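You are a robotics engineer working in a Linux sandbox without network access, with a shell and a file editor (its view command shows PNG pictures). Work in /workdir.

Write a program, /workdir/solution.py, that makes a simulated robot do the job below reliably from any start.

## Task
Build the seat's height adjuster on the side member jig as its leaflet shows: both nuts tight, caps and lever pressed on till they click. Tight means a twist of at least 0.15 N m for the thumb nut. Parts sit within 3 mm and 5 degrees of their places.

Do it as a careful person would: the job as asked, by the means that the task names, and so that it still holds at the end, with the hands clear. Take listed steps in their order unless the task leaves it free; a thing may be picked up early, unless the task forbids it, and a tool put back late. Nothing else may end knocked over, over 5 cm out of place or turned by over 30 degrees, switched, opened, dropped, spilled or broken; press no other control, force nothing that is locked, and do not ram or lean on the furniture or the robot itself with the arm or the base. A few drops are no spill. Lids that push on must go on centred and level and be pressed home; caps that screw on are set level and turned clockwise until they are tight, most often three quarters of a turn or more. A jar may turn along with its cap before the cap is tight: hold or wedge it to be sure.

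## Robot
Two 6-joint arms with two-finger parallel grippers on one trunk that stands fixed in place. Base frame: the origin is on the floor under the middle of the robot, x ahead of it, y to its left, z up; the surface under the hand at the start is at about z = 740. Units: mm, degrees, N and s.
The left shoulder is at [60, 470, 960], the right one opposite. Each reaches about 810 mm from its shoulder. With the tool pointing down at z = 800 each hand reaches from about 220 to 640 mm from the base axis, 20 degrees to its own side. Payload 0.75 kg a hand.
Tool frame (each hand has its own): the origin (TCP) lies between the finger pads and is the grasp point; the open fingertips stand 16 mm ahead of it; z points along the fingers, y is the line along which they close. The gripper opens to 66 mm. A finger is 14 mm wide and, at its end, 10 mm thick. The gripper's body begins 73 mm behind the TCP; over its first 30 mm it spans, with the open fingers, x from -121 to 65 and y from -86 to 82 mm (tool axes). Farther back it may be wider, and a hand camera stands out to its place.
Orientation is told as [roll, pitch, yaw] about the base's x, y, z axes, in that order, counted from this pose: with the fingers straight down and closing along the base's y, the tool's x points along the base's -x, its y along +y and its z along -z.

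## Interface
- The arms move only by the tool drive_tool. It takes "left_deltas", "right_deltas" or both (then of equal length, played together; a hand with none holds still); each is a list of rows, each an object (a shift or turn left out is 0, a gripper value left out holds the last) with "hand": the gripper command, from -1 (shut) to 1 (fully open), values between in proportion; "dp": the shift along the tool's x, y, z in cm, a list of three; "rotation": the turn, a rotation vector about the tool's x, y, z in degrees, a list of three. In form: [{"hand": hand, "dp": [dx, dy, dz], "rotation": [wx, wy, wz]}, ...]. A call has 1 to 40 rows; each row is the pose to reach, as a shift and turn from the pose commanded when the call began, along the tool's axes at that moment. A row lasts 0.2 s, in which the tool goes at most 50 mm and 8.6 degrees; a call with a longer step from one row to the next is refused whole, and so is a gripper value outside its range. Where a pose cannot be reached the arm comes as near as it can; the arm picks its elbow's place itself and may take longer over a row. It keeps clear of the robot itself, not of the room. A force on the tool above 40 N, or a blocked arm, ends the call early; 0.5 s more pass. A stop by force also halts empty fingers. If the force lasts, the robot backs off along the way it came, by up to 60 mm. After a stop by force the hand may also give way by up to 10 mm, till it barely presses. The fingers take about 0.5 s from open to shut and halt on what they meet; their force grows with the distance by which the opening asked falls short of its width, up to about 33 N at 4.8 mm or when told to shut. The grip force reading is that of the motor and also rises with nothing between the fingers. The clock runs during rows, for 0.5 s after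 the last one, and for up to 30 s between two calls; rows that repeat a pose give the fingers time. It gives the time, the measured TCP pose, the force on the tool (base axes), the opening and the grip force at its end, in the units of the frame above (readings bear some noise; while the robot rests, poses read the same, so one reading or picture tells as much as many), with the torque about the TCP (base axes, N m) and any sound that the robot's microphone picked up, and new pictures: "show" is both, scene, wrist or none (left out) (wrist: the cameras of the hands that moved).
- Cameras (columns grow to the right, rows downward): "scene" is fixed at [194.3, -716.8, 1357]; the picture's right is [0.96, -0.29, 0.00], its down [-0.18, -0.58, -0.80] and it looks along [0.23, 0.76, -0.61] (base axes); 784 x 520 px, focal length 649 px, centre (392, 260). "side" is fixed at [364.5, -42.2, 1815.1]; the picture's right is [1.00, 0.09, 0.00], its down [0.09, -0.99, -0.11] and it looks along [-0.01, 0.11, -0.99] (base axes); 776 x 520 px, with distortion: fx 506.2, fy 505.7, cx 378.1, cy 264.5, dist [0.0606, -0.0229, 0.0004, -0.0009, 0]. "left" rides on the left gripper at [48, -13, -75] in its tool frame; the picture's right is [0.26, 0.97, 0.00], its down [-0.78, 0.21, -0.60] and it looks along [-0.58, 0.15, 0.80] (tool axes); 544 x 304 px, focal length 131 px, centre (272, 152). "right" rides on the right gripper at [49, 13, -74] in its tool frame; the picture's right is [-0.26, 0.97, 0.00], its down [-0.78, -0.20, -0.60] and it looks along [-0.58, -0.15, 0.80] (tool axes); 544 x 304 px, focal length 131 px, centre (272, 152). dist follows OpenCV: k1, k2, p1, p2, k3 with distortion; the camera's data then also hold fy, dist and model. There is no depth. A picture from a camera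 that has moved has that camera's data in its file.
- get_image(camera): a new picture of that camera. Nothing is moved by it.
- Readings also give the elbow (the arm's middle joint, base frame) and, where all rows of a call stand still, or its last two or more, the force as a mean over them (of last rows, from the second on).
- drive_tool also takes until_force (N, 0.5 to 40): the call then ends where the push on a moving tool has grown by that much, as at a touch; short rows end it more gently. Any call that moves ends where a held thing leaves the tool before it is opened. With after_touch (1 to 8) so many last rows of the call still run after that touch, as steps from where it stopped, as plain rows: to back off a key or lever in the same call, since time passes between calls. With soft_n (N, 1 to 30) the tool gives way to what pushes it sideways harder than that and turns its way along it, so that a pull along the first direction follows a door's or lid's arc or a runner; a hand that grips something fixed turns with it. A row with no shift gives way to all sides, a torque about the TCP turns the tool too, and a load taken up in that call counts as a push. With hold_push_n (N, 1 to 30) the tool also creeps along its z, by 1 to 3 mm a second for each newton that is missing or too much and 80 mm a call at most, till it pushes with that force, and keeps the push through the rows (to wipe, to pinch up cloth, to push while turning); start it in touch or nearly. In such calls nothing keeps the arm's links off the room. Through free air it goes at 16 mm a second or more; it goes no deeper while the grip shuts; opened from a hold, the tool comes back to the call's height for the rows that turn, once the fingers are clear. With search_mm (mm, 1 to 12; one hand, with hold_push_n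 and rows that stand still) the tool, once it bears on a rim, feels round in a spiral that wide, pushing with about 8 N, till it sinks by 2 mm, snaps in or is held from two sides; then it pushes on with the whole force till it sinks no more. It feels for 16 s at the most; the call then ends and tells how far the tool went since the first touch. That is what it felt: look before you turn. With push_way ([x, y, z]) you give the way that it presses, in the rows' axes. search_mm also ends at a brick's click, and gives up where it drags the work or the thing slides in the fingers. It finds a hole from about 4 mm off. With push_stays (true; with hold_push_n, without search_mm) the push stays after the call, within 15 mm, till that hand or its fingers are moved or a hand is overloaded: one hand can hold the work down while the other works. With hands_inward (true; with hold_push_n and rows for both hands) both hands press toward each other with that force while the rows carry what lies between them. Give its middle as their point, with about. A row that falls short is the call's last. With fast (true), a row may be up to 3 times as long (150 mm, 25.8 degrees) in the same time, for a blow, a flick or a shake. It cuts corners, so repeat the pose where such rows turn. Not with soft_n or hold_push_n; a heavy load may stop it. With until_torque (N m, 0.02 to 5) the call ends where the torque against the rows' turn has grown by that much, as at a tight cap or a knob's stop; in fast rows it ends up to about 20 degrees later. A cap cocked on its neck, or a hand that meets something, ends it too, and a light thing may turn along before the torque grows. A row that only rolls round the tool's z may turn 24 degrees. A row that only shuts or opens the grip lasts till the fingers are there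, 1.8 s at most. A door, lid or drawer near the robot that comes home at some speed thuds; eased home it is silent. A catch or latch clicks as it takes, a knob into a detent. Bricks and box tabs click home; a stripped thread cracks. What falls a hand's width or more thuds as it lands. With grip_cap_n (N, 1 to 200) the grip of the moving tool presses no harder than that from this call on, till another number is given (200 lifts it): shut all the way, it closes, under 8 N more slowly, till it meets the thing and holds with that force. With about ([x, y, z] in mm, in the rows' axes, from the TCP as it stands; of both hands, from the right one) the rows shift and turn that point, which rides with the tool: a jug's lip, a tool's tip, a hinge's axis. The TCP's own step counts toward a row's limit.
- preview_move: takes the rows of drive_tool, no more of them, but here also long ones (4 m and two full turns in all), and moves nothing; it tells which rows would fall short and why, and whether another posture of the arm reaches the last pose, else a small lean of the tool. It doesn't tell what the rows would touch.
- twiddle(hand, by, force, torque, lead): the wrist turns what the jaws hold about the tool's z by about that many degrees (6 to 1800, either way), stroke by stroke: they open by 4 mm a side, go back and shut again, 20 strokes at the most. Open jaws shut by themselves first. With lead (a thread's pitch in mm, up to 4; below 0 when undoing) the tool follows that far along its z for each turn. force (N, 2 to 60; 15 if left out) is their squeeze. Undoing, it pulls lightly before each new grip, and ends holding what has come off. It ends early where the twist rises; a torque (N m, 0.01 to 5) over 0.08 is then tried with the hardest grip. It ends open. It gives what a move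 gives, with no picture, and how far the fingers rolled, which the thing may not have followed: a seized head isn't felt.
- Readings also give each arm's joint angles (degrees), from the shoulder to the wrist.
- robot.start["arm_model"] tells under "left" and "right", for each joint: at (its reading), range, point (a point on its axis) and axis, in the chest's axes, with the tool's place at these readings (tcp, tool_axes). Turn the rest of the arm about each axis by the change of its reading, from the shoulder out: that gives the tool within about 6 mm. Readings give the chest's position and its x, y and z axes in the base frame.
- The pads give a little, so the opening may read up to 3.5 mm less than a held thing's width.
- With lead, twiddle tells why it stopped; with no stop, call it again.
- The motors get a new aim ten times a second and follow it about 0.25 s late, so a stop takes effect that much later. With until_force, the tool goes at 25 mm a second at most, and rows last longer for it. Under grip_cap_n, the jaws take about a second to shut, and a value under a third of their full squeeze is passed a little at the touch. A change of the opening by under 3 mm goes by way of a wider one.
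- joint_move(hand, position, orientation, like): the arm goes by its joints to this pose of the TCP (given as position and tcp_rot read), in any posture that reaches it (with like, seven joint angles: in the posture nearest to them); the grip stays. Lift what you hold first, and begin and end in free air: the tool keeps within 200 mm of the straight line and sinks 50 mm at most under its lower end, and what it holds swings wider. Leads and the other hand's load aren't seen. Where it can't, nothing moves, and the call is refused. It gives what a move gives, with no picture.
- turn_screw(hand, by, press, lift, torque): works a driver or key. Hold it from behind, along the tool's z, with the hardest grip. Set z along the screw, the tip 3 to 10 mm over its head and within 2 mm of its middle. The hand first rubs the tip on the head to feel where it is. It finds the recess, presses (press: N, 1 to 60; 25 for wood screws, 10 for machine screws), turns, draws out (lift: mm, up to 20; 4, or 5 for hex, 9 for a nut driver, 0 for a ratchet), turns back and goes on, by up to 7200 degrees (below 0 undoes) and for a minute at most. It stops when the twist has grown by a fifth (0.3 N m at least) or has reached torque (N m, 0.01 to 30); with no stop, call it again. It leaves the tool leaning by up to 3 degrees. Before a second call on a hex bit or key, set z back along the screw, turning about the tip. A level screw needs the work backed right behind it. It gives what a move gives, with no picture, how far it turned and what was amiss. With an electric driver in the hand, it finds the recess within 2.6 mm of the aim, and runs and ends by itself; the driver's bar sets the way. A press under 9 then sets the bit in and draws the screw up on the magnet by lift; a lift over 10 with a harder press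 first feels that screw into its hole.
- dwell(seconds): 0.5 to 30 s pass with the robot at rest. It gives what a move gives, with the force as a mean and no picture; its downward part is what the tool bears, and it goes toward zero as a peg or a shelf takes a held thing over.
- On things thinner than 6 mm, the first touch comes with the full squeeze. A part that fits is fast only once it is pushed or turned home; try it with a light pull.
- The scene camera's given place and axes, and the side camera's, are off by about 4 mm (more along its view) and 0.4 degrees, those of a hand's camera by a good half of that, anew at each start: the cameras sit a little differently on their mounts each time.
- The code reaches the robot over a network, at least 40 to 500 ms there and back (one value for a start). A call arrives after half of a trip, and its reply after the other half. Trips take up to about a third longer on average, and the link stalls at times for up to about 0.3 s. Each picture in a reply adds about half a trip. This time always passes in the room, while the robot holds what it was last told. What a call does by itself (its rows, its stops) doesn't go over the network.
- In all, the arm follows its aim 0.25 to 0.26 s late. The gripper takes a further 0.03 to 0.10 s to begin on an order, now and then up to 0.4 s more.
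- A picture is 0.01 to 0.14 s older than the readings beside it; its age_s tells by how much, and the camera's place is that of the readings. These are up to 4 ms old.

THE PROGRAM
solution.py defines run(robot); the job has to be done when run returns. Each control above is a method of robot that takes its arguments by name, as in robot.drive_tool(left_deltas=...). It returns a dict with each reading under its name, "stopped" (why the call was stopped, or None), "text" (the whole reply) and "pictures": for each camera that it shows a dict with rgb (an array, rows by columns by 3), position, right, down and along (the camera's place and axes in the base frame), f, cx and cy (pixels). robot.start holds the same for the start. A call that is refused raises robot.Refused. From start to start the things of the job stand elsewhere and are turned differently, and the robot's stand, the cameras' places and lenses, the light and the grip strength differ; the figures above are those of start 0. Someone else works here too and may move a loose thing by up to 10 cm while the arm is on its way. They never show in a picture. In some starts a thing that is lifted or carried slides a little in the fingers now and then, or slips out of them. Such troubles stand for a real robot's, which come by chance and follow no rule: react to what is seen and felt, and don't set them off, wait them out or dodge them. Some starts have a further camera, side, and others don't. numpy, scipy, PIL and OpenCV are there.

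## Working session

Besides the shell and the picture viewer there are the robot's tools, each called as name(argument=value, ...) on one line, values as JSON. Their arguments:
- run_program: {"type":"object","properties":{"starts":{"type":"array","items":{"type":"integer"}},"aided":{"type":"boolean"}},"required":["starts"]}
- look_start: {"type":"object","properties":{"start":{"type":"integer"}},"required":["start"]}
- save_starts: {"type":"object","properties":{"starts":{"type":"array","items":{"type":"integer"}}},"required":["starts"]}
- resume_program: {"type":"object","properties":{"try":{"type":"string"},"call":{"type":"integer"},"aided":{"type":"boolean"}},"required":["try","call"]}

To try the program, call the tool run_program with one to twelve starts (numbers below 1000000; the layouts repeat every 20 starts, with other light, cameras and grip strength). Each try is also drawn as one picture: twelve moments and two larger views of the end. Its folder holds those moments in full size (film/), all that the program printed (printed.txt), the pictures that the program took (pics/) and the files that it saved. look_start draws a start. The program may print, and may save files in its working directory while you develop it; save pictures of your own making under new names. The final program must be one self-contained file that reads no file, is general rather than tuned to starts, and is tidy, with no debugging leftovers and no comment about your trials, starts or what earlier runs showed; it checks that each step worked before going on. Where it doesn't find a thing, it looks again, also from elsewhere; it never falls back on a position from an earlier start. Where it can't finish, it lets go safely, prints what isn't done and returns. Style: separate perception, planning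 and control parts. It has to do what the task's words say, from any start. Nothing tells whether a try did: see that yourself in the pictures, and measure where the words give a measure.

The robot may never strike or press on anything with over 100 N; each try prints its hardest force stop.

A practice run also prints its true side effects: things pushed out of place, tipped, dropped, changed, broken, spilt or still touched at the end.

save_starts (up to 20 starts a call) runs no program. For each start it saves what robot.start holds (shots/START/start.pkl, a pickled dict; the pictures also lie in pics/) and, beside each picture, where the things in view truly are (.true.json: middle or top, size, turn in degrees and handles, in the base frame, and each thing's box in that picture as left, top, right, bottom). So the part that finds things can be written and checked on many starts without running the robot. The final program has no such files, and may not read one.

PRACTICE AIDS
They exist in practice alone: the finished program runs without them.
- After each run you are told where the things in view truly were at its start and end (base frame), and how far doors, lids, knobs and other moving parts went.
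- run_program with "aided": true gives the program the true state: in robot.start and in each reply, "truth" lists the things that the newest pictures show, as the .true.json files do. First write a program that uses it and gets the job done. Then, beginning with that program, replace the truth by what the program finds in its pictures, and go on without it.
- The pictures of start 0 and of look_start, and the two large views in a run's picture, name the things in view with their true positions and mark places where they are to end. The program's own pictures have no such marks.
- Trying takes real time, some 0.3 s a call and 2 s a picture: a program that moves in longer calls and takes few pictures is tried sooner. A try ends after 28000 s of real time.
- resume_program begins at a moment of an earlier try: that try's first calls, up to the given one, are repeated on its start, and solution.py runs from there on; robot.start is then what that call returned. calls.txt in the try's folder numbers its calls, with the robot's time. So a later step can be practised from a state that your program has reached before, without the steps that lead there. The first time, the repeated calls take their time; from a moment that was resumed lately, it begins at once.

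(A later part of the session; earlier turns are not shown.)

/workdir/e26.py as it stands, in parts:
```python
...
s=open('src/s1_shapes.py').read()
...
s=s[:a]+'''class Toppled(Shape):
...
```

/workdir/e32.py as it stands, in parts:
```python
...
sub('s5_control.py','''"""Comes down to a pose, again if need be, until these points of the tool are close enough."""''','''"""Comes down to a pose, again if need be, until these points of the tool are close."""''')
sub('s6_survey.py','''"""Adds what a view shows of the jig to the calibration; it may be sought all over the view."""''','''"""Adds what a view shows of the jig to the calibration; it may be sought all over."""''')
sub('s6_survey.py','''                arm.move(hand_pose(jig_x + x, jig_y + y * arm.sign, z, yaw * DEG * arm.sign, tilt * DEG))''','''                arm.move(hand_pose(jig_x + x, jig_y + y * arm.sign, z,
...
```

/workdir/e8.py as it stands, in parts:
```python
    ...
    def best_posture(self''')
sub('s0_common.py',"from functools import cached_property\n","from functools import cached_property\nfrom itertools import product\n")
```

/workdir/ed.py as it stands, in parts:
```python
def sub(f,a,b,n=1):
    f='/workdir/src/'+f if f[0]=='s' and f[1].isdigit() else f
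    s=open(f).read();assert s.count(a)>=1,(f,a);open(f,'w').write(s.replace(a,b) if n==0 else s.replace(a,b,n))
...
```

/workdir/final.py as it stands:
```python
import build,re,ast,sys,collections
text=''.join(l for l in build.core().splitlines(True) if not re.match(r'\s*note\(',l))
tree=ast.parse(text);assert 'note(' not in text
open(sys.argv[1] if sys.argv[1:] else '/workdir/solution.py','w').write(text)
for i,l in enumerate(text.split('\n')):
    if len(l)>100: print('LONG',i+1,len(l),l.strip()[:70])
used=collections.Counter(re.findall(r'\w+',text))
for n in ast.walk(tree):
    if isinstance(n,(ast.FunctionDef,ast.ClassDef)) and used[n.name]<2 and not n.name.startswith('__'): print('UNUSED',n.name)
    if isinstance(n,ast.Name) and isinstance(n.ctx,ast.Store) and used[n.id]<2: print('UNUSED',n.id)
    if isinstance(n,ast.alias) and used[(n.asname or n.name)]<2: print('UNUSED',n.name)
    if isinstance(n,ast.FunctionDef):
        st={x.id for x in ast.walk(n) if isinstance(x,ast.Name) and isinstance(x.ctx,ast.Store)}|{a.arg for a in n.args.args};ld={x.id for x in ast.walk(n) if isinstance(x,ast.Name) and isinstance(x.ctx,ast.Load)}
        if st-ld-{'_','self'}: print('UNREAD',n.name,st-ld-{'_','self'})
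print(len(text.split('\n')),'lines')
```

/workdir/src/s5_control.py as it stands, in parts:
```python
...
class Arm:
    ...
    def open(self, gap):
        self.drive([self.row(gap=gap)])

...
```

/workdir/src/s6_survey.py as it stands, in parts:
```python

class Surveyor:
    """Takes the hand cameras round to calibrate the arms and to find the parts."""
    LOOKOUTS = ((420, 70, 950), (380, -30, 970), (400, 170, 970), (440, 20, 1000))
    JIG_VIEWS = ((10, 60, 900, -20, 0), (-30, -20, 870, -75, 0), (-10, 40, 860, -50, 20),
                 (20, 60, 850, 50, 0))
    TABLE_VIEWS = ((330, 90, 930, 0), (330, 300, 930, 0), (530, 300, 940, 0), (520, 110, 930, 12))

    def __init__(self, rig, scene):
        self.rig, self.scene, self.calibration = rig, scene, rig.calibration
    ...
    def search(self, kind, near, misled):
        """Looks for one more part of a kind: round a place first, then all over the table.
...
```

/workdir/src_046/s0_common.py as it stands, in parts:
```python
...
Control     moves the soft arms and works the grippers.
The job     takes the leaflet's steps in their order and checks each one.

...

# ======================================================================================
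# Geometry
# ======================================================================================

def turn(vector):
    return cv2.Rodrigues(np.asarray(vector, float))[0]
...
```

```bash
cd /workdir && for s in 529 538 536; do echo == $s; grep -n -B8 -A10 "TROUBLE" runs/046_start$s/notes.txt | cut -c1-170 | head -90; done | head -150
```

```text
== 529
95-98    drift 1.19
96-99    drift 1.28
97-101   track 100 toothed link True 0.89 0.5 [-0.49 -2.3   0.72] [-0.28 -0.27 -0.26] z 12.85 gap 65.4
98-102    drift 1.27
99-103    drift 0.9
100-104   track 103 toothed link True 0.92 0.59 [-0.32  0.47 -0.18] [-0.2   0.16  0.33] z 12.66 gap 36.5
101-106    approach 0 [-0.8  -0.55 -1.39] 0.97
102-108    approach 1 [-1.92 -0.56 -9.17] 2.0
103:108 TROUBLE the right hand did not get to its place 224.7
104-110 toothed link right cost 8.07 tilt 14.39 False [ 554.77 -104.77  752.8 ] w 22.0 False 
105-111    drift 0.94
106-112   track 111 toothed link True 0.92 0.51 [-0.12 -0.12  0.26] [-0.81 -0.24 -0.19] z 12.92 gap 65.3
107-113    drift 0.95
108-114   track 113 toothed link True 0.86 0.58 [ 0.05  0.09 -0.3 ] [0.16 0.02 0.07] z 12.62 gap 36.3
109-116    approach 0 [0.47 0.97 0.24] 1.08
110-117    drift 1.2
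111-118    drift 1.11
112-119    drift 1.22
113-120    drift 1.12
== 538
158-181   track 180 toothed link True 0.95 0.46 [ 1.15 -0.62 -1.15] [-0.19  0.31  0.06] z 25.02 gap 37.0
159-183    approach 0 [0.04 0.72 0.04] 0.72
160-184    drift 1.43
161-185    drift 1.43
162-186    drift 1.44
163-187    drift 1.44
164-189   track 188 toothed link True 0.94 0.36 [ 0.03 -0.04  0.22] [ 0.88  0.19 -0.01] z 25.24 gap 21.6
165-189 route [476. -53.  80.] [449. -67.  79.] [417. -86.  64.]
166:190 TROUBLE the right arm was stopped: stopped in row 9 (right hand): the held thing left the tool; the commanded pose is now the measured one 354.4
167-194    drift 0.6
168-195    jig 428 0.93 [-0.61 -0.85 -0.33]
169-195 SEATED toothed link True 0.28 [-0.49  2.73  0.2 ] [ 0.57 -0.54  0.27] 2.08 361.0
170-196    drift 0.72
171-197    jig 547 0.9 [-0.4  -0.46  0.07]
172-197 SEATED toothed link True 0.35 [-1.23  2.45 -2.03] [-0.37 -0.21 -3.68] 1.87 363.9
173-198    drift 0.13
174-200    drift 1.64
175-201    drift 0.57
176-203    drift 0.78
--
214-252   track 251 toothed link True 0.97 0.46 [ 1.11 -0.63 -0.91] [-0.16  0.26  0.11] z 25.15 gap 37.1
215-254    approach 0 [-0.27  1.29 -0.18] 1.32
216-255    drift 1.39
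217-256    drift 1.37
218-257    drift 1.47
219-258    drift 1.4
220-260   track 259 toothed link True 0.97 0.4 [ 0.06 -0.16  0.29] [0.9  0.38 0.07] z 25.44 gap 21.6
221-260 route [478. -55.  80.] [454. -66.  80.] [419. -85.  63.] [417. -87.  64.]
222:261 TROUBLE the right arm was stopped: stopped in row 8 (right hand): the held thing left the tool; the commanded pose is now the measured one 515.9
223-265    drift 1.18
224-266    drift 1.07
225-267    drift 1.05
226-268    drift 1.06
227-270    jig 427 0.91 [-0.77 -0.59 -0.06]
228-270 SEATED toothed link True 0.36 [-0.35  1.85  2.24] [ 0.97  0.36 14.77] 7.52 528.6
229-271    drift 0.71
230-272    jig 543 0.85 [-0.6  -0.3  -0.12]
231-272 SEATED toothed link True 0.3 [-0.8   2.61  2.16] [ 0.39 -0.99  0.13] 2.92 531.2
232-273    drift 0.07
--
408-445 down [ 0.53 -0.43  0.78] [ 0.  -1.7  7.3] False
409-446 push 10 [0.55 0.5  1.94] [-1.4  0.1 15.4] True
410-449    drift 0.59
411-450 SEATED cap on the front rail pin False 0.82 [ 0.21  0.22 -0.12] 1.33 850.9
412-450 CHECKPOINT 8 call 541
413-450 ratchet unit right cost 3.54 tilt 15.0 False [ 453.79 -369.06  739.68] w 53.0 False 
414-452    drift 0.98
415-453    review ratchet unit 0.01 0.0
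416:453 TROUBLE the ratchet unit is not where it was 861.1
417-455 ratchet unit right cost 3.49 tilt 15.0 False [ 518.42 -365.26  740.02] w 53.0 False 
418-456    drift 1.1
419-457    drift 1.02
420-458    drift 1.02
421-459    drift 1.04
422-461   track 460 ratchet unit True 0.94 0.77 [ 0.09  1.89 -1.67] [-0.24  0.2  -0.78] z -1.65 gap 66.2
423-462    drift 0.95
424-463   track 462 ratchet unit True 0.96 0.83 [ 0.13 -0.35 -0.42] [-0.12 -0.2  -0.02] z -2.07 gap 66.2
425-465    approach 0 [-0.06 -0.16 -0.27] 0.17
426-466    drift 0.92
== 536
```

```bash
cd /workdir && sed -n 120,260p runs/046_start538/notes.txt | grep -v drift | cut -c1-170; cat t18.py t47.py
```

```text
131   track 130 toothed link True 0.94 0.28 [0.03 0.08 0.64] [ 0.01  0.01 -0.07] z 12.64 gap 50.4
133    approach 0 [ 0.46 -0.81 -0.1 ] 0.93
135   track 134 toothed link True 0.99 0.19 [ 0.8   0.11 -0.03] [-0.64 -0.11 -0.95] z 12.61 gap 35.7
136 slid [-1.24 -0.56 -0.27 -0.37  0.23  0.08] [ 8.6 -9.1 -6.6]
138 toothed link left cost 18.17 tilt 35.0 True [578.14  80.84 751.96] w 22.0 False 
144   track 143 toothed link True 0.91 0.43 [ 1.76 -0.21 -0.68] [ 0.03 -0.26  1.42] z 11.28 gap 65.8
150   track 149 toothed link True 0.89 0.75 [-0.65 -0.17  1.19] [0.75 0.12 0.04] z 12.47 gap 36.6
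152    approach 0 [ 0.59 -0.2   0.92] 0.62
158   track 157 toothed link True 0.81 0.49 [0.31 0.12 0.19] [-0.19 -0.19 -0.23] z 12.67 gap 21.6
158 route [590.  94.  28.] [555.  43.  40.] [521.  -4.  80.] [478. -59.  80.]
164   track 163 toothed link True 0.85 0.47 [-0.1  -0.05  0.14] [0.43 0.03 0.1 ] z 36.19 gap 21.6
168 toothed link right cost 2.28 tilt 9.0 False [459.87 -65.55 766.  ] w 22.0 False 
175   track 174 toothed link True 0.94 0.51 [-2.39 -1.47  0.16] [-0.31 -0.26  0.04] z 26.16 gap 66.2
181   track 180 toothed link True 0.95 0.46 [ 1.15 -0.62 -1.15] [-0.19  0.31  0.06] z 25.02 gap 37.0
183    approach 0 [0.04 0.72 0.04] 0.72
189   track 188 toothed link True 0.94 0.36 [ 0.03 -0.04  0.22] [ 0.88  0.19 -0.01] z 25.24 gap 21.6
189 route [476. -53.  80.] [449. -67.  79.] [417. -86.  64.]
190 TROUBLE the right arm was stopped: stopped in row 9 (right hand): the held thing left the tool; the commanded pose is now the measured one 354.4
195    jig 428 0.93 [-0.61 -0.85 -0.33]
195 SEATED toothed link True 0.28 [-0.49  2.73  0.2 ] [ 0.57 -0.54  0.27] 2.08 361.0
197    jig 547 0.9 [-0.4  -0.46  0.07]
197 SEATED toothed link True 0.35 [-1.23  2.45 -2.03] [-0.37 -0.21 -3.68] 1.87 363.9
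208    review thumb nut 0.44 0.89
208    located toothed link 5 0.79 [513.63 -66.6  758.54] [-11.67  -9.52]
208 toothed link left cost 25.14 tilt 44.0 True [513.63 -66.6  758.54] w 22.0 False 
215   track 214 toothed link True 0.86 0.59 [ 1.16 -0.79  0.82] [0.49 0.37 0.31] z 14.37 gap 65.7
221   track 220 toothed link True 0.8 0.62 [0.08 0.05 0.45] [0.11 0.17 0.08] z 14.78 gap 36.3
223    approach 0 [-0.21 -1.33  0.52] 1.34
229   track 228 toothed link True 0.75 0.31 [0.38 0.59 0.42] [-0.75  0.17 -0.29] z 15.01 gap 21.2
229 route [526. -51.  73.] [478. -61.  83.]
235   track 234 toothed link True 0.85 0.39 [ 0.29 -0.38  0.09] [ 0.31 -0.39  0.02] z 32.72 gap 21.2
239 toothed link right cost 2.27 tilt 9.0 False [460.19 -66.13 766.  ] w 22.0 False 
246   track 245 toothed link True 0.95 0.5 [-1.7  -1.42  0.05] [-0.39 -0.43 -0.13] z 26.05 gap 65.8
252   track 251 toothed link True 0.97 0.46 [ 1.11 -0.63 -0.91] [-0.16  0.26  0.11] z 25.15 gap 37.1
254    approach 0 [-0.27  1.29 -0.18] 1.32
260   track 259 toothed link True 0.97 0.4 [ 0.06 -0.16  0.29] [0.9  0.38 0.07] z 25.44 gap 21.6
260 route [478. -55.  80.] [454. -66.  80.] [419. -85.  63.] [417. -87.  64.]
261 TROUBLE the right arm was stopped: stopped in row 8 (right hand): the held thing left the tool; the commanded pose is now the measured one 515.9
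270    jig 427 0.91 [-0.77 -0.59 -0.06]
270 SEATED toothed link True 0.36 [-0.35  1.85  2.24] [ 0.97  0.36 14.77] 7.52 528.6
272    jig 543 0.85 [-0.6  -0.3  -0.12]
272 SEATED toothed link True 0.3 [-0.8   2.61  2.16] [ 0.39 -0.99  0.13] 2.92 531.2
282    located toothed link 5 0.94 [459.53 -65.62 765.04] [-0.14  2.45]
282 toothed link right cost 2.35 tilt 6.0 False [459.53 -65.62 765.04] w 22.0 False 
288   track 287 toothed link True 0.94 0.48 [ 1.56 -2.46  0.62] [-0.45  0.03 -0.09] z 26.3 gap 65.8
294   track 293 toothed link True 0.96 0.47 [ 0.67 -0.51 -1.13] [-0.35  0.09  0.03] z 25.15 gap 37.0
296    approach 0 [ 0.84 -0.08 -0.14] 0.85
302   track 301 toothed link True 0.94 0.37 [-0.1  -0.1  -0.01] [ 0.25  0.1  -0.03] z 25.14 gap 21.6
302 route [473. -56.  80.] [462. -63.  79.] [423. -84.  60.] [417. -86.  64.]
304   track 303 toothed link True 0.96 0.43 [-0.04  0.02 -0.06] [-1.38 -0.15 -0.02] z 53.92 gap 21.6
304    jig 315 0.92 [-0.5  -0.2   0.02]
304 miss [ 1.16  2.54 25.54 -0.99 -0.29  0.11] held [21.27  0.14 16.46]
306    approach 0 [-0.81 -1.19  0.  ] 1.44
from dv import *
d,C,V=getrun(sys.argv[1]);lo,hi=int(sys.argv[2]),int(sys.argv[3]);ims=[]
for i,v in V.items():
    if lo<=i<=hi:
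        its=[((KINDS+(LYING_NUT,UPTURNED_NUT,HEELED_NUT))[k].shape,at) for k,at in v.e.get('parts',[])][-1:]
        u=v.pixels(carry(inverse(C.mount(v.side)),np.array([[0,0,25.]])))[0];r=int(sys.argv[4]) if len(sys.argv)>4 else 55
        im=draw(v,its,int(round(200/r)),(u[0]-r,u[1]-r,u[0]+r,u[1]+r*.6),gamma=.8).copy();cv2.putText(im,str(i),(5,20),0,.7,(0,255,0),2);ims.append(im)
n=3;ims=[cv2.resize(i,ims[0].shape[1::-1]) for i in ims];ims+=[0*ims[0]]*(-len(ims)%n)
cv2.imwrite('v/a.png',np.vstack([np.hstack(ims[i:i+n]) for i in range(0,len(ims),n)]))
from dv import *
d,C,V=getrun(sys.argv[1]);L=d['log'];print('jig',C.jig[:3,3])
for i in range(int(sys.argv[2]),int(sys.argv[3])):
    e=L[i]
    if e['kind']!='call':continue
    r=e['reply'];side=e['args'].get('hand') or ('left' if 'left_deltas' in e['args'] else 'right');K=C.kinematics[side];q=K.joints(read_pose(r,side));T=C.tool(side,q)
    print(i,e['control'],side,len(e['args'].get(side+'_deltas',[])),'pinch',carry(T,PINCH).round(),'z',T[:3,2],'x',T[:3,0],'q',(q/DEG).round(),'F',r[side+'_wrist_force'],r[side+'_ft_torque'],'gap',r[side+'_finger_gap'],r['stopped'] and r['stopped'][:60],r.get('heard'))
```

```bash
cd /workdir && cat > t94.py <<'EOF'
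import sys,glob,re,numpy as np
for d in sorted(glob.glob(sys.argv[1])):
    seq=[];out=[]
    for l in open(d+'/notes.txt'):
        if 'twists' in l: seq.append([float(x) for x in re.search(r'\[(.*?)\]',l).group(1).split()])
        if 'SEATED nut' in l and seq:
            free=[s[0] for s in seq if len(s)==1]
            out.append('free %.2f last %s'%(np.median(free) if free else np.nan,' | '.join(' '.join('%.2f'%x for x in s) for s in seq[-2:])));seq=[]
    print(d[-3:],' ;; '.join(out))
EOF
python3 t94.py 'runs/046*'; python3 t94.py 'runs/041*'
```

```text
528 free 0.06 last 0.05 0.16 0.21 0.30 | 0.17 0.32 0.27 0.21 ;; free 0.06 last 0.02 0.13 0.23 0.20 | 0.24 0.21 0.38 0.19
529 free 0.01 last 0.39 0.23 0.21 0.26 | 0.35 0.25 0.22 0.36 ;; free 0.03 last 0.03 0.17 0.27 0.19 | 0.31 0.18 0.43 0.32
530 free 0.04 last 0.07 0.11 0.21 0.22 | 0.38 0.15 0.32 0.33 ;; free 0.00 last 0.18 0.32 0.24 0.14 | 0.24 0.26 0.29 0.12
531 free 0.03 last 0.21 0.19 0.29 0.27 | 0.26 0.27 0.20 0.39 ;; free 0.05 last 0.23 0.08 0.34 0.17 | 0.29 0.10 0.36 0.15
532 free 0.04 last 0.08 0.20 0.17 0.07 | 0.08 0.23 0.18 0.00 ;; free 0.00 last 0.31 0.05 0.12 0.18 | 0.33 0.07 0.21 0.19
533 free 0.04 last 0.36 0.24 0.19 0.35 | 0.11 0.25 0.18 0.34 ;; free 0.04 last 0.31 0.28 0.14 0.32 | 0.21 0.23 0.18 0.40
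534 free -0.01 last 0.23 0.22 0.28 0.34 | 0.18 0.21 0.22 0.37 ;; free 0.02 last 0.01 0.11 0.18 0.25 | 0.13 0.29 0.21 0.12
535 free 0.02 last 0.13 0.11 0.13 0.13 | 0.37 0.24 0.29 0.40 ;; free 0.02 last 0.37 0.28 0.31 0.44 | 0.27 0.22 0.15 0.37
536 free 0.04 last 0.26 0.20 0.31 0.32 | 0.33 0.20 0.25 0.33 ;; free 0.02 last 0.29 0.08 0.27 0.28 | 0.28 0.15 0.21 0.29
537 free 0.00 last 0.19 0.24 0.12 0.22 | 0.17 0.23 0.09 0.19 ;; free 0.01 last 0.28 0.11 0.27 0.19 | 0.24 0.13 0.25 0.17
538 free -0.02 last 0.05 0.09 0.25 0.11 | 0.00 0.16 0.28 0.28 ;; free 0.01 last 0.07 0.08 0.15 0.24 | 0.13 0.29 0.12 0.16
539 free 0.01 last 0.04 0.18 0.15 0.09 | 0.05 0.32 0.14 0.12 ;; free 0.06 last 0.22 0.12 0.12 0.16 | 0.18 0.18 0.15 0.22
512 free 0.05 last 0.20 0.18 0.21 0.12 | 0.24 0.16 0.22 0.16 ;; free 0.01 last 0.27 0.20 0.21 0.28 | 0.24 0.12 0.15 0.25
513 free 0.04 last 0.35 0.19 0.12 0.25 | 0.24 0.23 0.11 0.28 ;; free 0.04 last 0.29 0.22 0.31 0.28 | 0.28 0.15 0.22 0.29
514 free 0.06 last 0.03 0.15 0.35 0.42 | 0.25 0.28 0.22 0.39 ;; free 0.00 last 0.06 0.09 0.20 0.17 | 0.27 0.15 0.34 0.29
515 free 0.02 last 0.14 0.18 0.16 0.11 | 0.14 0.19 0.35 0.39 ;; free 0.04 last 0.10 0.04 0.14 0.25 | 0.28 0.37 0.21 0.31
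516 free 0.03 last 0.16 0.28 0.17 0.27 | 0.07 0.32 0.18 0.24 ;; free 0.02 last 0.28 0.21 0.15 0.37 | 0.26 0.22 0.14 0.32
517 free 0.05 last 0.18 0.28 0.14 0.19 | 0.08 0.37 0.19 0.16 ;; free 0.01 last 0.27 0.08 0.19 0.27 | 0.27 0.11 0.15 0.17
518 free 0.02 last 0.04 0.11 0.15 0.27 | 0.29 0.22 0.24 0.30 ;; free 0.06 last 0.02 0.12 0.13 0.26 | 0.04 0.32 0.24 0.19
519 
522 free 0.03 last 0.23 0.35 0.34 0.20 | 0.29 0.22 0.38 0.19 ;; free 0.00 last 0.11 0.06 0.13 0.29 | 0.33 0.33 0.17 0.40
523 free 0.03 last 0.26 0.18 0.29 0.33 | 0.21 0.18 0.20 0.34 ;; free 0.01 last 0.32 0.24 0.13 0.33 | 0.12 0.22 0.11 0.32
524 free 0.00 last 0.32 0.17 0.32 0.23 | 0.31 0.18 0.29 0.33 ;; free 0.01 last 0.24 0.33 0.18 0.27 | 0.19 0.31 0.19 0.30
527 free 0.02 last 0.24 0.18 0.21 0.29 | 0.23 0.17 0.15 0.36 ;; free 0.06 last 0.31 0.16 0.26 0.29 | 0.34 0.23 0.15 0.28
```

```bash
cd /workdir && cat > e33.py <<'EOF'
from ed import *
sub('s6_survey.py','''class Surveyor:''','''# ======================================================================================
# Skills: looking round, picking and placing, fitting
# ======================================================================================

class Surveyor:''')
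sub('s0_common.py','''The job     takes''','''Skills      join these three to look round, to pick and place, and to fit a part.
The job     takes''')
EOF
python3 e33.py && python3 final.py && python3 -c "import solution" && grep -n "^# [A-Z]" solution.py && grep -n -i "print(\|open(\|start [0-9]\|trial\|debug\|run 0" solution.py
```

```text
UNUSED run
2417 lines
38:# Geometry
158:# Perception: shapes of the jig, the parts and the fingers
271:# The jig's frame: origin on the table under its middle, x away from the rail, y to the front pivot.
453:# What a part that is taken for one kind may turn out to be: seen from above, and from aslant.
485:# Perception: pictures, and fitting shapes to them
711:# Perception: finding things by colour
1106:# Planning
1485:# Control
1764:# Skills: looking round, picking and placing, fitting
2270:# The job
1030:        trial = Part(part.kind, part.pose)
1031:        trial.loosen((2.5, 2.5, 0.6), (0.1, 0.1, 2))
1032:        agreement, in_sight, _, _ = trial.fit(view, self.things(part))
1731:    def open(self, gap):
1969:            arm.open(leg.width + 4.5)
2016:        load.arm.open(min(66, load.leg.width + Planner.PLACE_PLAY))
2061:            arm.open(min(66, arm.gap + 9))
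2385:                print(f"{seat.name}: {trouble}")
2405:            print("Not done:", ", ".join(seat.name for seat in self.to_do))
2407:            print("The height adjuster is built.")
2415:        print("The work was broken off:", trouble)
```

```bash
cd /workdir && sed -i 's/\btrial\b/probe/g' src/s3_find.py && python3 final.py && python3 -c "import solution" && cp solution.py final_047.py && md5sum solution.py
```

```text
UNUSED run
2417 lines
80e45eca4616fc7c567b79f49abe0a88  solution.py
```

run_program(starts=[540,541,542,543,544,545,546,547,548,549,550,551])

```text
start 540: the program ran to its end; ended at 1209 s after 821 calls; force stops 0; side effects: none; picture: runs/047_start540/film.png
truly, at the start (base frame, mm): pivot bush middle [364.0, 300.0, 745.0], turned 172.0 degrees; pivot bush middle [306.0, 288.0, 745.0], turned -123.0 degrees; front link middle [505.0, 277.0, 755.0], turned -79.0 degrees; toothed link middle [537.0, 100.0, 755.0], turned -79.0 degrees; ratchet unit middle [524.0, -85.0, 760.0], turned -94.0 degrees; retaining cap middle [277.0, 397.0, 747.0], turned 39.0 degrees; retaining cap middle [333.0, 370.0, 747.0], turned -93.0 degrees; retaining cap middle [380.0, 247.0, 747.0], turned 2.0 degrees; retaining cap middle [255.0, 311.0, 747.0], turned -93.0 degrees; thumb nut middle [398.0, -147.0, 748.0], turned -121.0 degrees; thumb nut middle [354.0, -314.0, 748.0], turned 51.0 degrees; height lever middle [569.0, -170.0, 748.0], turned -13.0 degrees; hub cap middle [317.0, -188.0, 747.0], turned -75.0 degrees; link pad middle [523.0, 182.0, 746.0], turned -79.0 degrees; height adjuster leaflet middle [725.0, 135.0, 873.0], turned -90.0 degrees
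truly, at the end (base frame, mm): pivot bush middle [400.0, -25.0, 771.0], turned -142.0 degrees; pivot bush middle [400.0, 176.0, 771.0], turned -150.0 degrees; front link middle [352.0, 161.0, 771.0], turned 18.0 degrees; toothed link middle [356.0, -19.0, 771.0], turned -163.0 degrees; ratchet unit middle [400.0, 42.0, 786.0], turned -90.0 degrees; retaining cap middle [305.0, 145.0, 783.0], turned 31.0 degrees; retaining cap middle [400.0, 175.0, 783.0], turned -107.0 degrees; retaining cap middle [400.0, -25.0, 783.0], turned 32.0 degrees; retaining cap middle [305.0, -55.0, 783.0], turned 12.0 degrees; thumb nut middle [436.0, 54.0, 804.0], turned -113.0 degrees; thumb nut middle [364.0, 54.0, 804.0], turned 157.0 degrees; height lever middle [399.0, 96.0, 804.0], turned -90.0 degrees; hub cap middle [400.0, 42.0, 816.0], turned 1.0 degrees; knurled nut middle [545.0, -420.0, 748.0], turned 90.0 degrees; gear middle [380.0, -680.0, 754.0], turned 90.0 degrees; gearbox cover middle [549.0, -510.0, 748.0], turned -90.0 degrees
bush on the front pivot: the pivot bush is not where it was
nut on the near stud: the nut on the near stud would not go on
The height adjuster is built.

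start 541: the program ran to its end; ended at 1334 s after 752 calls; force stops 0; side effects: none; picture: runs/047_start541/film.png
truly, at the start (base frame, mm): pivot bush middle [417.0, 341.0, 745.0], turned -165.0 degrees; pivot bush middle [482.0, 386.0, 745.0], turned 24.0 degrees; front link middle [616.0, 307.0, 755.0], turned -90.0 degrees; toothed link middle [617.0, 127.0, 755.0], turned -90.0 degrees; ratchet unit middle [529.0, -92.0, 760.0], turned -95.0 degrees; retaining cap middle [329.0, 364.0, 747.0], turned -148.0 degrees; retaining cap middle [335.0, 299.0, 747.0], turned -136.0 degrees; retaining cap middle [478.0, 302.0, 747.0], turned -151.0 degrees; retaining cap middle [364.0, 449.0, 747.0], turned -82.0 degrees; thumb nut middle [465.0, -242.0, 748.0], turned 85.0 degrees; thumb nut middle [394.0, -60.0, 748.0], turned 17.0 degrees; height lever middle [396.0, -182.0, 748.0], turned -12.0 degrees; hub cap middle [348.0, -79.0, 747.0], turned 151.0 degrees; link pad middle [617.0, 210.0, 746.0], turned -90.0 degrees
truly, at the end (base frame, mm): pivot bush middle [449.0, 225.0, 771.0], turned -174.0 degrees; front link middle [402.0, 210.0, 771.0], turned -162.0 degrees; toothed link middle [406.0, 32.0, 771.0], turned -162.0 degrees; ratchet unit middle [450.0, 92.0, 786.0], turned -90.0 degrees; retaining cap middle [355.0, 195.0, 783.0], turned -177.0 degrees; retaining cap middle [450.0, 225.0, 783.0], turned -136.0 degrees; retaining cap middle [450.0, 25.0, 783.0], turned -151.0 degrees; retaining cap middle [355.0, -5.0, 783.0], turned -37.0 degrees; thumb nut middle [414.0, 104.0, 804.0], turned 135.0 degrees; thumb nut middle [486.0, 104.0, 804.0], turned 42.0 degrees; height lever middle [447.0, 146.0, 804.0], turned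 -87.0 degrees; hub cap middle [450.0, 92.0, 816.0], turned 167.0 degrees; gear middle [430.0, -630.0, 754.0], turned 90.0 degrees; stripped gear middle [506.0, -630.0, 754.0], turned 90.0 degrees; gearbox cover middle [599.0, -460.0, 748.0], turned -90.0 degrees; knurled nut middle [595.0, -370.0, 748.0], turned 90.0 degrees
nut on the near stud: the left arm was stopped: stopped in row 9 (left hand): the held thing left the tool; the commanded pose is now the measured one
nut on the near stud: the thumb nut is not where it was
lever: the right arm was stopped: stopped in row 13 (right hand): the held thing left the tool; the commanded pose is now the measured one
The height adjuster is built.

start 542: the program ran to its end; ended at 1401 s after 747 calls; force stops 0; side effects: none; picture: runs/047_start542/film.png
truly, at the start (base frame, mm): pivot bush middle [639.0, 308.0, 745.0], turned -111.0 degrees; pivot bush middle [267.0, 270.0, 745.0], turned 139.0 degrees; front link middle [538.0, 272.0, 755.0], turned -90.0 degrees; toothed link middle [537.0, 92.0, 755.0], turned -90.0 degrees; ratchet unit middle [542.0, -84.0, 760.0], turned 7.0 degrees; retaining cap middle [403.0, 280.0, 747.0], turned 60.0 degrees; retaining cap middle [258.0, 26.0, 747.0], turned -112.0 degrees; retaining cap middle [266.0, 175.0, 747.0], turned -132.0 degrees; retaining cap middle [351.0, 262.0, 747.0], turned 70.0 degrees; thumb nut middle [286.0, -142.0, 748.0], turned -43.0 degrees; thumb nut middle [544.0, -193.0, 748.0], turned 106.0 degrees; height lever middle [443.0, -189.0, 748.0], turned 108.0 degrees; hub cap middle [310.0, -223.0, 747.0], turned 135.0 degrees; link pad middle [538.0, 175.0, 746.0], turned -90.0 degrees
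truly, at the end (base frame, mm): pivot bush middle [400.0, -25.0, 771.0], turned -173.0 degrees; pivot bush middle [400.0, 176.0, 771.0], turned 108.0 degrees; front link middle [352.0, 161.0, 771.0], turned 18.0 degrees; toothed link middle [356.0, -19.0, 771.0], turned -163.0 degrees; ratchet unit middle [400.0, 42.0, 786.0], turned -90.0 degrees; retaining cap middle [400.0, 175.0, 783.0], turned 45.0 degrees; retaining cap middle [400.0, -25.0, 783.0], turned 99.0 degrees; retaining cap middle [305.0, 145.0, 783.0], turned 168.0 degrees; retaining cap middle [305.0, -55.0, 783.0], turned -6.0 degrees; thumb nut middle [436.0, 54.0, 804.0], turned -34.0 degrees; thumb nut middle [364.0, 54.0, 804.0], turned 146.0 degrees; height lever middle [400.0, 96.0, 804.0], turned -90.0 degrees; hub cap middle [400.0, 42.0, 816.0], turned -106.0 degrees; knurled nut middle [545.0, -420.0, 748.0], turned 90.0 degrees; gear middle [380.0, -680.0, 754.0], turned 90.0 degrees; gearbox cover middle [549.0, -510.0, 748.0], turned -90.0 degrees
ratchet unit: the ratchet unit is not where it was
nut on the near stud: the nut on the near stud would not go on
The height adjuster is built.

start 543: the program ran to its end; ended at 1032 s after 671 calls; force stops 0; side effects: none; picture: runs/047_start543/film.png
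truly, at the start (base frame, mm): pivot bush middle [301.0, 160.0, 745.0], turned -123.0 degrees; pivot bush middle [540.0, 305.0, 745.0], turned 58.0 degrees; front link middle [591.0, 198.0, 755.0], turned -92.0 degrees; toothed link middle [581.0, 19.0, 755.0], turned -92.0 degrees; ratchet unit middle [591.0, -206.0, 760.0], turned -105.0 degrees; retaining cap middle [432.0, 283.0, 747.0], turned 2.0 degrees; retaining cap middle [409.0, 227.0, 747.0], turned -66.0 degrees; retaining cap middle [489.0, 212.0, 747.0], turned -87.0 degrees; retaining cap middle [361.0, 172.0, 747.0], turned -148.0 degrees; thumb nut middle [407.0, -356.0, 748.0], turned 166.0 degrees; thumb nut middle [318.0, -416.0, 748.0], turned 131.0 degrees; height lever middle [601.0, -323.0, 748.0], turned -172.0 degrees; hub cap middle [369.0, -309.0, 747.0], turned -3.0 degrees; link pad middle [586.0, 101.0, 746.0], turned -92.0 degrees
truly, at the end (base frame, mm): pivot bush middle [450.0, -126.0, 771.0], turned -173.0 degrees; pivot bush middle [449.0, 75.0, 771.0], turned -171.0 degrees; front link middle [402.0, 61.0, 771.0], turned 18.0 degrees; toothed link middle [406.0, -119.0, 771.0], turned -163.0 degrees; ratchet unit middle [449.0, -58.0, 786.0], turned -90.0 degrees; retaining cap middle [355.0, 45.0, 783.0], turned 3.0 degrees; retaining cap middle [450.0, 75.0, 783.0], turned -65.0 degrees; retaining cap middle [355.0, -155.0, 783.0], turned -10.0 degrees; retaining cap middle [450.0, -125.0, 783.0], turned -179.0 degrees; thumb nut middle [486.0, -46.0, 804.0], turned -143.0 degrees; thumb nut middle [414.0, -46.0, 804.0], turned -85.0 degrees; height lever middle [449.0, -4.0, 804.0], turned -90.0 degrees; hub cap middle [449.0, -58.0, 816.0], turned 73.0 degrees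; knurled nut middle [595.0, -520.0, 748.0], turned 90.0 degrees; gearbox cover middle [599.0, -610.0, 748.0], turned -90.0 degrees; gear middle [430.0, -780.0, 754.0], turned 90.0 degrees
bush on the rear pivot: the pivot bush is not where it was
The height adjuster is built.

start 544: the program ran to its end; ended at 1015 s after 688 calls; force stops 0; side effects: none; picture: runs/047_start544/film.png
truly, at the start (base frame, mm): pivot bush middle [346.0, 144.0, 745.0], turned -152.0 degrees; pivot bush middle [315.0, -20.0, 745.0], turned -9.0 degrees; front link middle [571.0, 21.0, 755.0], turned -85.0 degrees; toothed link middle [586.0, -158.0, 755.0], turned -85.0 degrees; ratchet unit middle [591.0, -346.0, 760.0], turned 80.0 degrees; retaining cap middle [525.0, 152.0, 747.0], turned 94.0 degrees; retaining cap middle [366.0, 39.0, 747.0], turned -149.0 degrees; retaining cap middle [397.0, 131.0, 747.0], turned 19.0 degrees; retaining cap middle [325.0, 96.0, 747.0], turned 160.0 degrees; thumb nut middle [309.0, -106.0, 748.0], turned 40.0 degrees; thumb nut middle [362.0, -371.0, 748.0], turned -110.0 degrees; height lever middle [473.0, -496.0, 748.0], turned 14.0 degrees; hub cap middle [423.0, -392.0, 747.0], turned 177.0 degrees; link pad middle [580.0, -76.0, 746.0], turned -85.0 degrees
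truly, at the end (base frame, mm): pivot bush middle [450.0, -74.0, 771.0], turned 171.0 degrees; pivot bush middle [450.0, -275.0, 771.0], turned -30.0 degrees; front link middle [402.0, -89.0, 771.0], turned -162.0 degrees; toothed link middle [407.0, -269.0, 771.0], turned -163.0 degrees; ratchet unit middle [450.0, -208.0, 786.0], turned -90.0 degrees; retaining cap middle [355.0, -105.0, 783.0], turned 48.0 degrees; retaining cap middle [450.0, -275.0, 783.0], turned -171.0 degrees; retaining cap middle [355.0, -305.0, 783.0], turned -27.0 degrees; retaining cap middle [450.0, -75.0, 783.0], turned 146.0 degrees; thumb nut middle [414.0, -196.0, 804.0], turned 58.0 degrees; thumb nut middle [486.0, -196.0, 804.0], turned -157.0 degrees; height lever middle [450.0, -153.0, 804.0], turned -90.0 degrees; hub cap middle [450.0, -208.0, 816.0], turned -168.0 degrees; orange work shirt middle [567.0, 630.0, 742.0]; knurled nut middle [595.0, -670.0, 748.0], turned 90.0 degrees; gearbox cover middle [599.0, -760.0, 748.0], turned -90.0 degrees
bush on the front pivot: the pivot bush is not where it was
The height adjuster is built.

start 545: the program ran to its end; ended at 975 s after 675 calls; force stops 0; side effects: none; picture: runs/047_start545/film.png
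truly, at the start (base frame, mm): pivot bush middle [378.0, 396.0, 745.0], turned 61.0 degrees; pivot bush middle [452.0, 272.0, 745.0], turned 166.0 degrees; front link middle [555.0, 260.0, 755.0], turned -95.0 degrees; toothed link middle [537.0, 81.0, 755.0], turned -95.0 degrees; ratchet unit middle [539.0, -110.0, 760.0], turned -40.0 degrees; retaining cap middle [453.0, 321.0, 747.0], turned -50.0 degrees; retaining cap middle [284.0, 322.0, 747.0], turned -119.0 degrees; retaining cap middle [343.0, 326.0, 747.0], turned -172.0 degrees; retaining cap middle [578.0, 388.0, 747.0], turned 31.0 degrees; thumb nut middle [546.0, -220.0, 748.0], turned 19.0 degrees; thumb nut middle [249.0, -18.0, 748.0], turned 154.0 degrees; height lever middle [425.0, -218.0, 748.0], turned -82.0 degrees; hub cap middle [302.0, -122.0, 747.0], turned -103.0 degrees; link pad middle [546.0, 163.0, 746.0], turned -95.0 degrees; height adjuster leaflet middle [739.0, 60.0, 873.0], turned -93.0 degrees
truly, at the end (base frame, mm): pivot bush middle [400.0, 174.0, 771.0], turned 27.0 degrees; pivot bush middle [400.0, -24.0, 771.0], turned -173.0 degrees; front link middle [352.0, 160.0, 771.0], turned 17.0 degrees; toothed link middle [356.0, -18.0, 771.0], turned -162.0 degrees; ratchet unit middle [399.0, 42.0, 786.0], turned -90.0 degrees; retaining cap middle [400.0, -25.0, 783.0], turned -49.0 degrees; retaining cap middle [305.0, -55.0, 783.0], turned -44.0 degrees; retaining cap middle [400.0, 175.0, 783.0], turned 173.0 degrees; retaining cap middle [305.0, 145.0, 783.0], turned 74.0 degrees; thumb nut middle [364.0, 54.0, 804.0], turned 26.0 degrees; thumb nut middle [436.0, 54.0, 804.0], turned -80.0 degrees; height lever middle [400.0, 96.0, 804.0], turned -90.0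 degrees; hub cap middle [399.0, 42.0, 816.0], turned -163.0 degrees; knurled nut middle [545.0, -420.0, 748.0], turned 90.0 degrees; gearbox cover middle [549.0, -510.0, 748.0], turned -90.0 degrees; gear middle [380.0, -680.0, 754.0], turned 90.0 degrees
The height adjuster is built.

start 546: the program ran to its end; ended at 1355 s after 776 calls; force stops 0; side effects: none; picture: runs/047_start546/film.png
truly, at the start (base frame, mm): pivot bush middle [351.0, 237.0, 745.0], turned -26.0 degrees; pivot bush middle [505.0, 400.0, 745.0], turned 173.0 degrees; front link middle [536.0, 268.0, 755.0], turned -84.0 degrees; toothed link middle [554.0, 89.0, 755.0], turned -84.0 degrees; ratchet unit middle [542.0, -55.0, 760.0], turned -98.0 degrees; retaining cap middle [403.0, 355.0, 747.0], turned 98.0 degrees; retaining cap middle [418.0, 284.0, 747.0], turned 123.0 degrees; retaining cap middle [285.0, 252.0, 747.0], turned -116.0 degrees; retaining cap middle [278.0, 342.0, 747.0], turned -68.0 degrees; thumb nut middle [475.0, -118.0, 748.0], turned -72.0 degrees; thumb nut middle [442.0, -192.0, 748.0], turned -179.0 degrees; height lever middle [352.0, -200.0, 748.0], turned -121.0 degrees; hub cap middle [532.0, -258.0, 747.0], turned 132.0 degrees; link pad middle [547.0, 171.0, 746.0], turned -84.0 degrees
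truly, at the end (base frame, mm): pivot bush middle [400.0, -25.0, 771.0], turned 20.0 degrees; pivot bush middle [400.0, 175.0, 771.0], turned 126.0 degrees; front link middle [352.0, 160.0, 771.0], turned 18.0 degrees; toothed link middle [356.0, -19.0, 771.0], turned -162.0 degrees; ratchet unit middle [399.0, 42.0, 786.0], turned -90.0 degrees; retaining cap middle [305.0, -55.0, 783.0], turned 99.0 degrees; retaining cap middle [400.0, -25.0, 783.0], turned 47.0 degrees; retaining cap middle [400.0, 175.0, 783.0], turned -117.0 degrees; retaining cap middle [305.0, 145.0, 783.0], turned -98.0 degrees; thumb nut middle [436.0, 54.0, 804.0], turned -63.0 degrees; thumb nut middle [364.0, 54.0, 804.0], turned -170.0 degrees; height lever middle [399.0, 96.0, 804.0], turned -89.0 degrees; hub cap middle [399.0, 42.0, 816.0], turned 177.0 degrees; gear middle [380.0, -680.0, 754.0], turned 90.0 degrees; knurled nut middle [545.0, -420.0, 748.0], turned 90.0 degrees; gearbox cover middle [549.0, -510.0, 748.0], turned -90.0 degrees
The height adjuster is built.

start 547: the program ran to its end; ended at 1138 s after 799 calls; force stops 2, the hardest at 40 N; side effects: none; picture: runs/047_start547/film.png
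truly, at the start (base frame, mm): pivot bush middle [312.0, 50.0, 745.0], turned 72.0 degrees; pivot bush middle [383.0, 308.0, 745.0], turned 155.0 degrees; front link middle [593.0, 338.0, 755.0], turned -87.0 degrees; toothed link middle [601.0, 159.0, 755.0], turned -87.0 degrees; ratchet unit middle [612.0, 11.0, 760.0], turned -102.0 degrees; retaining cap middle [427.0, 316.0, 747.0], turned -174.0 degrees; retaining cap middle [360.0, 425.0, 747.0], turned 88.0 degrees; retaining cap middle [330.0, 332.0, 747.0], turned 155.0 degrees; retaining cap middle [318.0, 177.0, 747.0], turned -153.0 degrees; thumb nut middle [356.0, -77.0, 748.0], turned -14.0 degrees; thumb nut middle [411.0, -123.0, 748.0], turned -55.0 degrees; height lever middle [621.0, -138.0, 748.0], turned 131.0 degrees; hub cap middle [398.0, -246.0, 747.0], turned -165.0 degrees; link pad middle [598.0, 242.0, 746.0], turned -87.0 degrees; knurled nut middle [595.0, -370.0, 748.0], turned 90.0 degrees
truly, at the end (base frame, mm): pivot bush middle [450.0, 26.0, 771.0], turned 42.0 degrees; pivot bush middle [450.0, 225.0, 771.0], turned 125.0 degrees; front link middle [402.0, 211.0, 771.0], turned 18.0 degrees; toothed link middle [406.0, 32.0, 771.0], turned -162.0 degrees; ratchet unit middle [450.0, 92.0, 786.0], turned -90.0 degrees; retaining cap middle [355.0, -5.0, 783.0], turned 140.0 degrees; retaining cap middle [355.0, 195.0, 783.0], turned 43.0 degrees; retaining cap middle [450.0, 225.0, 783.0], turned 156.0 degrees; retaining cap middle [450.0, 25.0, 783.0], turned 161.0 degrees; thumb nut middle [486.0, 104.0, 804.0], turned -5.0 degrees; thumb nut middle [414.0, 104.0, 804.0], turned -49.0 degrees; height lever middle [448.0, 147.0, 804.0], turned -88.0 degrees; hub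 cap middle [450.0, 93.0, 816.0], turned 1.0 degrees; gear middle [430.0, -630.0, 754.0], turned 90.0 degrees; gearbox cover middle [599.0, -460.0, 748.0], turned -90.0 degrees; knurled nut middle [595.0, -370.0, 748.0], turned 90.0 degrees
bush on the front pivot: the pivot bush is not where it was
ratchet unit: the left arm was stopped: stopped in row 9 (left hand): the force on the tool passed its limit at 40 N (the readings are from after the stop); the commanded pose is now the measured one
ratchet unit: the left arm was stopped: stopped in row 11 (left hand): the force on the tool passed its limit at 40 N (the readings are from after the stop); the commanded pose is now the measured one
The height adjuster is built.

start 548: the program ran to its end; ended at 985 s after 584 calls; force stops 0; side effects: none; picture: runs/047_start548/film.png
truly, at the start (base frame, mm): pivot bush middle [268.0, 173.0, 745.0], turned -138.0 degrees; pivot bush middle [244.0, -2.0, 745.0], turned -178.0 degrees; front link middle [558.0, 315.0, 755.0], turned -93.0 degrees; toothed link middle [546.0, 135.0, 755.0], turned -93.0 degrees; ratchet unit middle [568.0, -54.0, 760.0], turned -92.0 degrees; retaining cap middle [328.0, 249.0, 747.0], turned -145.0 degrees; retaining cap middle [444.0, 278.0, 747.0], turned -75.0 degrees; retaining cap middle [384.0, 325.0, 747.0], turned 2.0 degrees; retaining cap middle [304.0, 367.0, 747.0], turned 45.0 degrees; thumb nut middle [330.0, -156.0, 748.0], turned -161.0 degrees; thumb nut middle [292.0, -276.0, 748.0], turned 133.0 degrees; height lever middle [478.0, -162.0, 748.0], turned 158.0 degrees; hub cap middle [475.0, -310.0, 747.0], turned -55.0 degrees; link pad middle [552.0, 218.0, 746.0], turned -93.0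 degrees; height adjuster leaflet middle [740.0, 105.0, 873.0], turned -88.0 degrees; knurled nut middle [545.0, -420.0, 748.0], turned 90.0 degrees
truly, at the end (base frame, mm): pivot bush middle [400.0, 175.0, 771.0], turned 151.0 degrees; pivot bush middle [400.0, -24.0, 771.0], turned 74.0 degrees; front link middle [352.0, 161.0, 771.0], turned 18.0 degrees; toothed link middle [356.0, -18.0, 771.0], turned -162.0 degrees; ratchet unit middle [400.0, 43.0, 786.0], turned -90.0 degrees; retaining cap middle [305.0, -55.0, 783.0], turned -115.0 degrees; retaining cap middle [400.0, -25.0, 783.0], turned -90.0 degrees; retaining cap middle [400.0, 175.0, 783.0], turned -14.0 degrees; retaining cap middle [305.0, 145.0, 783.0], turned 29.0 degrees; thumb nut middle [436.0, 54.0, 804.0], turned -151.0 degrees; thumb nut middle [364.0, 54.0, 804.0], turned -148.0 degrees; height lever middle [400.0, 97.0, 804.0], turned -90.0 degrees; hub cap middle [400.0, 43.0, 816.0], turned 34.0 degrees; knurled nut middle [545.0, -420.0, 748.0], turned 90.0 degrees; gearbox cover middle [549.0, -510.0, 748.0], turned -90.0 degrees; gear middle [380.0, -680.0, 754.0], turned 90.0 degrees
toothed link: the left arm was stopped: stopped in row 13 (left hand): the held thing left the tool; the commanded pose is now the measured one
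The height adjuster is built.

start 549: the program ran to its end; ended at 1589 s after 830 calls; force stops 0; side effects: none; picture: runs/047_start549/film.png
truly, at the start (base frame, mm): pivot bush middle [245.0, -257.0, 745.0], turned 71.0 degrees; pivot bush middle [421.0, 58.0, 745.0], turned 179.0 degrees; front link middle [555.0, 72.0, 755.0], turned -90.0 degrees; toothed link middle [553.0, -108.0, 755.0], turned -90.0 degrees; ratchet unit middle [549.0, -259.0, 760.0], turned -76.0 degrees; retaining cap middle [348.0, 200.0, 747.0], turned -77.0 degrees; retaining cap middle [357.0, 67.0, 747.0], turned 4.0 degrees; retaining cap middle [257.0, -152.0, 747.0], turned -65.0 degrees; retaining cap middle [399.0, 157.0, 747.0], turned 35.0 degrees; thumb nut middle [270.0, -376.0, 748.0], turned 8.0 degrees; thumb nut middle [324.0, -325.0, 748.0], turned 20.0 degrees; height lever middle [503.0, -390.0, 748.0], turned 32.0 degrees; hub cap middle [363.0, -432.0, 747.0], turned 175.0 degrees; link pad middle [554.0, -25.0, 746.0], turned -90.0 degrees
truly, at the end (base frame, mm): pivot bush middle [400.0, -225.0, 771.0], turned 106.0 degrees; pivot bush middle [399.0, -25.0, 771.0], turned 162.0 degrees; front link middle [352.0, -40.0, 771.0], turned 18.0 degrees; toothed link middle [357.0, -219.0, 771.0], turned -163.0 degrees; ratchet unit middle [399.0, -158.0, 786.0], turned -90.0 degrees; retaining cap middle [305.0, -55.0, 783.0], turned -123.0 degrees; retaining cap middle [400.0, -25.0, 783.0], turned -10.0 degrees; retaining cap middle [400.0, -225.0, 783.0], turned -34.0 degrees; retaining cap middle [305.0, -255.0, 783.0], turned -10.0 degrees; thumb nut middle [364.0, -146.0, 804.0], turned 2.0 degrees; thumb nut middle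 [436.0, -146.0, 804.0], turned 14.0 degrees; height lever middle [399.0, -104.0, 804.0], turned -90.0 degrees; hub cap middle [399.0, -158.0, 816.0], turned -154.0 degrees; knurled nut middle [545.0, -620.0, 748.0], turned 90.0 degrees; orange work shirt middle [517.0, 680.0, 742.0]; gearbox cover middle [549.0, -710.0, 748.0], turned -90.0 degrees
lever: the right hand did not get to its place
lever: no grasp takes the lever to its place
lever: no grasp takes the lever to its place
lever: no grasp takes the lever to its place
The height adjuster is built.

start 550: the program ran to its end; ended at 1286 s after 761 calls; force stops 0; side effects: none; picture: runs/047_start550/film.png
truly, at the start (base frame, mm): pivot bush middle [293.0, 217.0, 745.0], turned 139.0 degrees; pivot bush middle [363.0, 298.0, 745.0], turned -109.0 degrees; front link middle [540.0, 168.0, 755.0], turned -91.0 degrees; toothed link middle [536.0, -12.0, 755.0], turned -91.0 degrees; ratchet unit middle [550.0, -170.0, 760.0], turned -84.0 degrees; retaining cap middle [370.0, 227.0, 747.0], turned -63.0 degrees; retaining cap middle [303.0, 287.0, 747.0], turned -99.0 degrees; retaining cap middle [386.0, 148.0, 747.0], turned 124.0 degrees; retaining cap middle [274.0, 153.0, 747.0], turned -2.0 degrees; thumb nut middle [279.0, -296.0, 748.0], turned 32.0 degrees; thumb nut middle [356.0, -364.0, 748.0], turned 23.0 degrees; height lever middle [525.0, -355.0, 748.0], turned 111.0 degrees; hub cap middle [409.0, -314.0, 747.0], turned -115.0 degrees; link pad middle [539.0, 71.0, 746.0], turned -91.0 degrees; height adjuster leaflet middle [739.0, -105.0, 873.0], turned -87.0 degrees
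truly, at the end (base frame, mm): pivot bush middle [400.0, -124.0, 771.0], turned -101.0 degrees; pivot bush middle [400.0, 75.0, 771.0], turned -67.0 degrees; front link middle [352.0, 61.0, 771.0], turned 17.0 degrees; toothed link middle [356.0, -118.0, 771.0], turned -162.0 degrees; ratchet unit middle [400.0, -58.0, 786.0], turned -90.0 degrees; retaining cap middle [400.0, 75.0, 783.0], turned -63.0 degrees; retaining cap middle [305.0, 45.0, 783.0], turned -115.0 degrees; retaining cap middle [400.0, -125.0, 783.0], turned -146.0 degrees; retaining cap middle [305.0, -155.0, 783.0], turned 70.0 degrees; thumb nut middle [364.0, -46.0, 804.0], turned 40.0 degrees; thumb nut middle [436.0, -46.0, 804.0], turned -46.0 degrees; height lever middle [400.0, -3.0, 804.0], turned -90.0 degrees; hub cap middle [400.0, -58.0, 816.0], turned -86.0 degrees; knurled nut middle [545.0, -520.0, 748.0], turned 90.0 degrees; gearbox cover middle [549.0, -610.0, 748.0], turned -90.0 degrees; gear middle [380.0, -780.0, 754.0], turned 90.0 degrees
toothed link: something has come in the way of the toothed link
front link: no grasp takes the front link to its place
front link: no grasp takes the front link to its place
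cap on the rear rail pin: the retaining cap is not where it was
The height adjuster is built.

start 551: the program ran to its end; ended at 1463 s after 609 calls; force stops 1, the hardest at 40 N; side effects: none; picture: runs/047_start551/film.png
truly, at the start (base frame, mm): pivot bush middle [455.0, 285.0, 745.0], turned 113.0 degrees; pivot bush middle [455.0, 376.0, 745.0], turned 131.0 degrees; front link middle [582.0, 338.0, 755.0], turned -87.0 degrees; toothed link middle [590.0, 159.0, 755.0], turned -87.0 degrees; ratchet unit middle [619.0, -21.0, 760.0], turned -89.0 degrees; retaining cap middle [530.0, 450.0, 747.0], turned 63.0 degrees; retaining cap middle [392.0, 301.0, 747.0], turned 87.0 degrees; retaining cap middle [301.0, 83.0, 747.0], turned -127.0 degrees; retaining cap middle [398.0, 383.0, 747.0], turned -29.0 degrees; thumb nut middle [473.0, -184.0, 748.0], turned -34.0 degrees; thumb nut middle [352.0, -86.0, 748.0], turned 78.0 degrees; height lever middle [555.0, -108.0, 748.0], turned -8.0 degrees; hub cap middle [394.0, -117.0, 747.0], turned -87.0 degrees; knurled nut middle [595.0, -370.0, 748.0], turned 90.0 degrees; link pad middle [587.0, 242.0, 746.0], turned -87.0 degrees
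truly, at the end (base frame, mm): pivot bush middle [450.0, 25.0, 771.0], turned 127.0 degrees; pivot bush middle [450.0, 225.0, 771.0], turned 117.0 degrees; front link middle [403.0, 211.0, 771.0], turned 18.0 degrees; toothed link middle [406.0, 32.0, 771.0], turned -162.0 degrees; ratchet unit middle [450.0, 92.0, 786.0], turned -91.0 degrees; retaining cap middle [450.0, 25.0, 783.0], turned 19.0 degrees; retaining cap middle [355.0, 195.0, 783.0], turned 47.0 degrees; retaining cap middle [355.0, -5.0, 783.0], turned -142.0 degrees; retaining cap middle [450.0, 225.0, 783.0], turned -45.0 degrees; thumb nut middle [414.0, 104.0, 804.0], turned 49.0 degrees; thumb nut middle [486.0, 104.0, 804.0], turned 74.0 degrees; height lever middle [427.0, 147.0, 789.0], turned -55.0 degrees; hub cap middle [394.0, -117.0, 747.0], turned -87.0 degrees; gear middle [430.0, -630.0, 754.0], turned 90.0 degrees; stripped gear middle [506.0, -630.0, 754.0], turned 90.0 degrees; gearbox cover middle [599.0, -460.0, 748.0], turned -90.0 degrees
cap on the rear rail pin: the retaining cap is not where it was
The work was broken off: a height lever is missing
Not done: lever, hub cap
```

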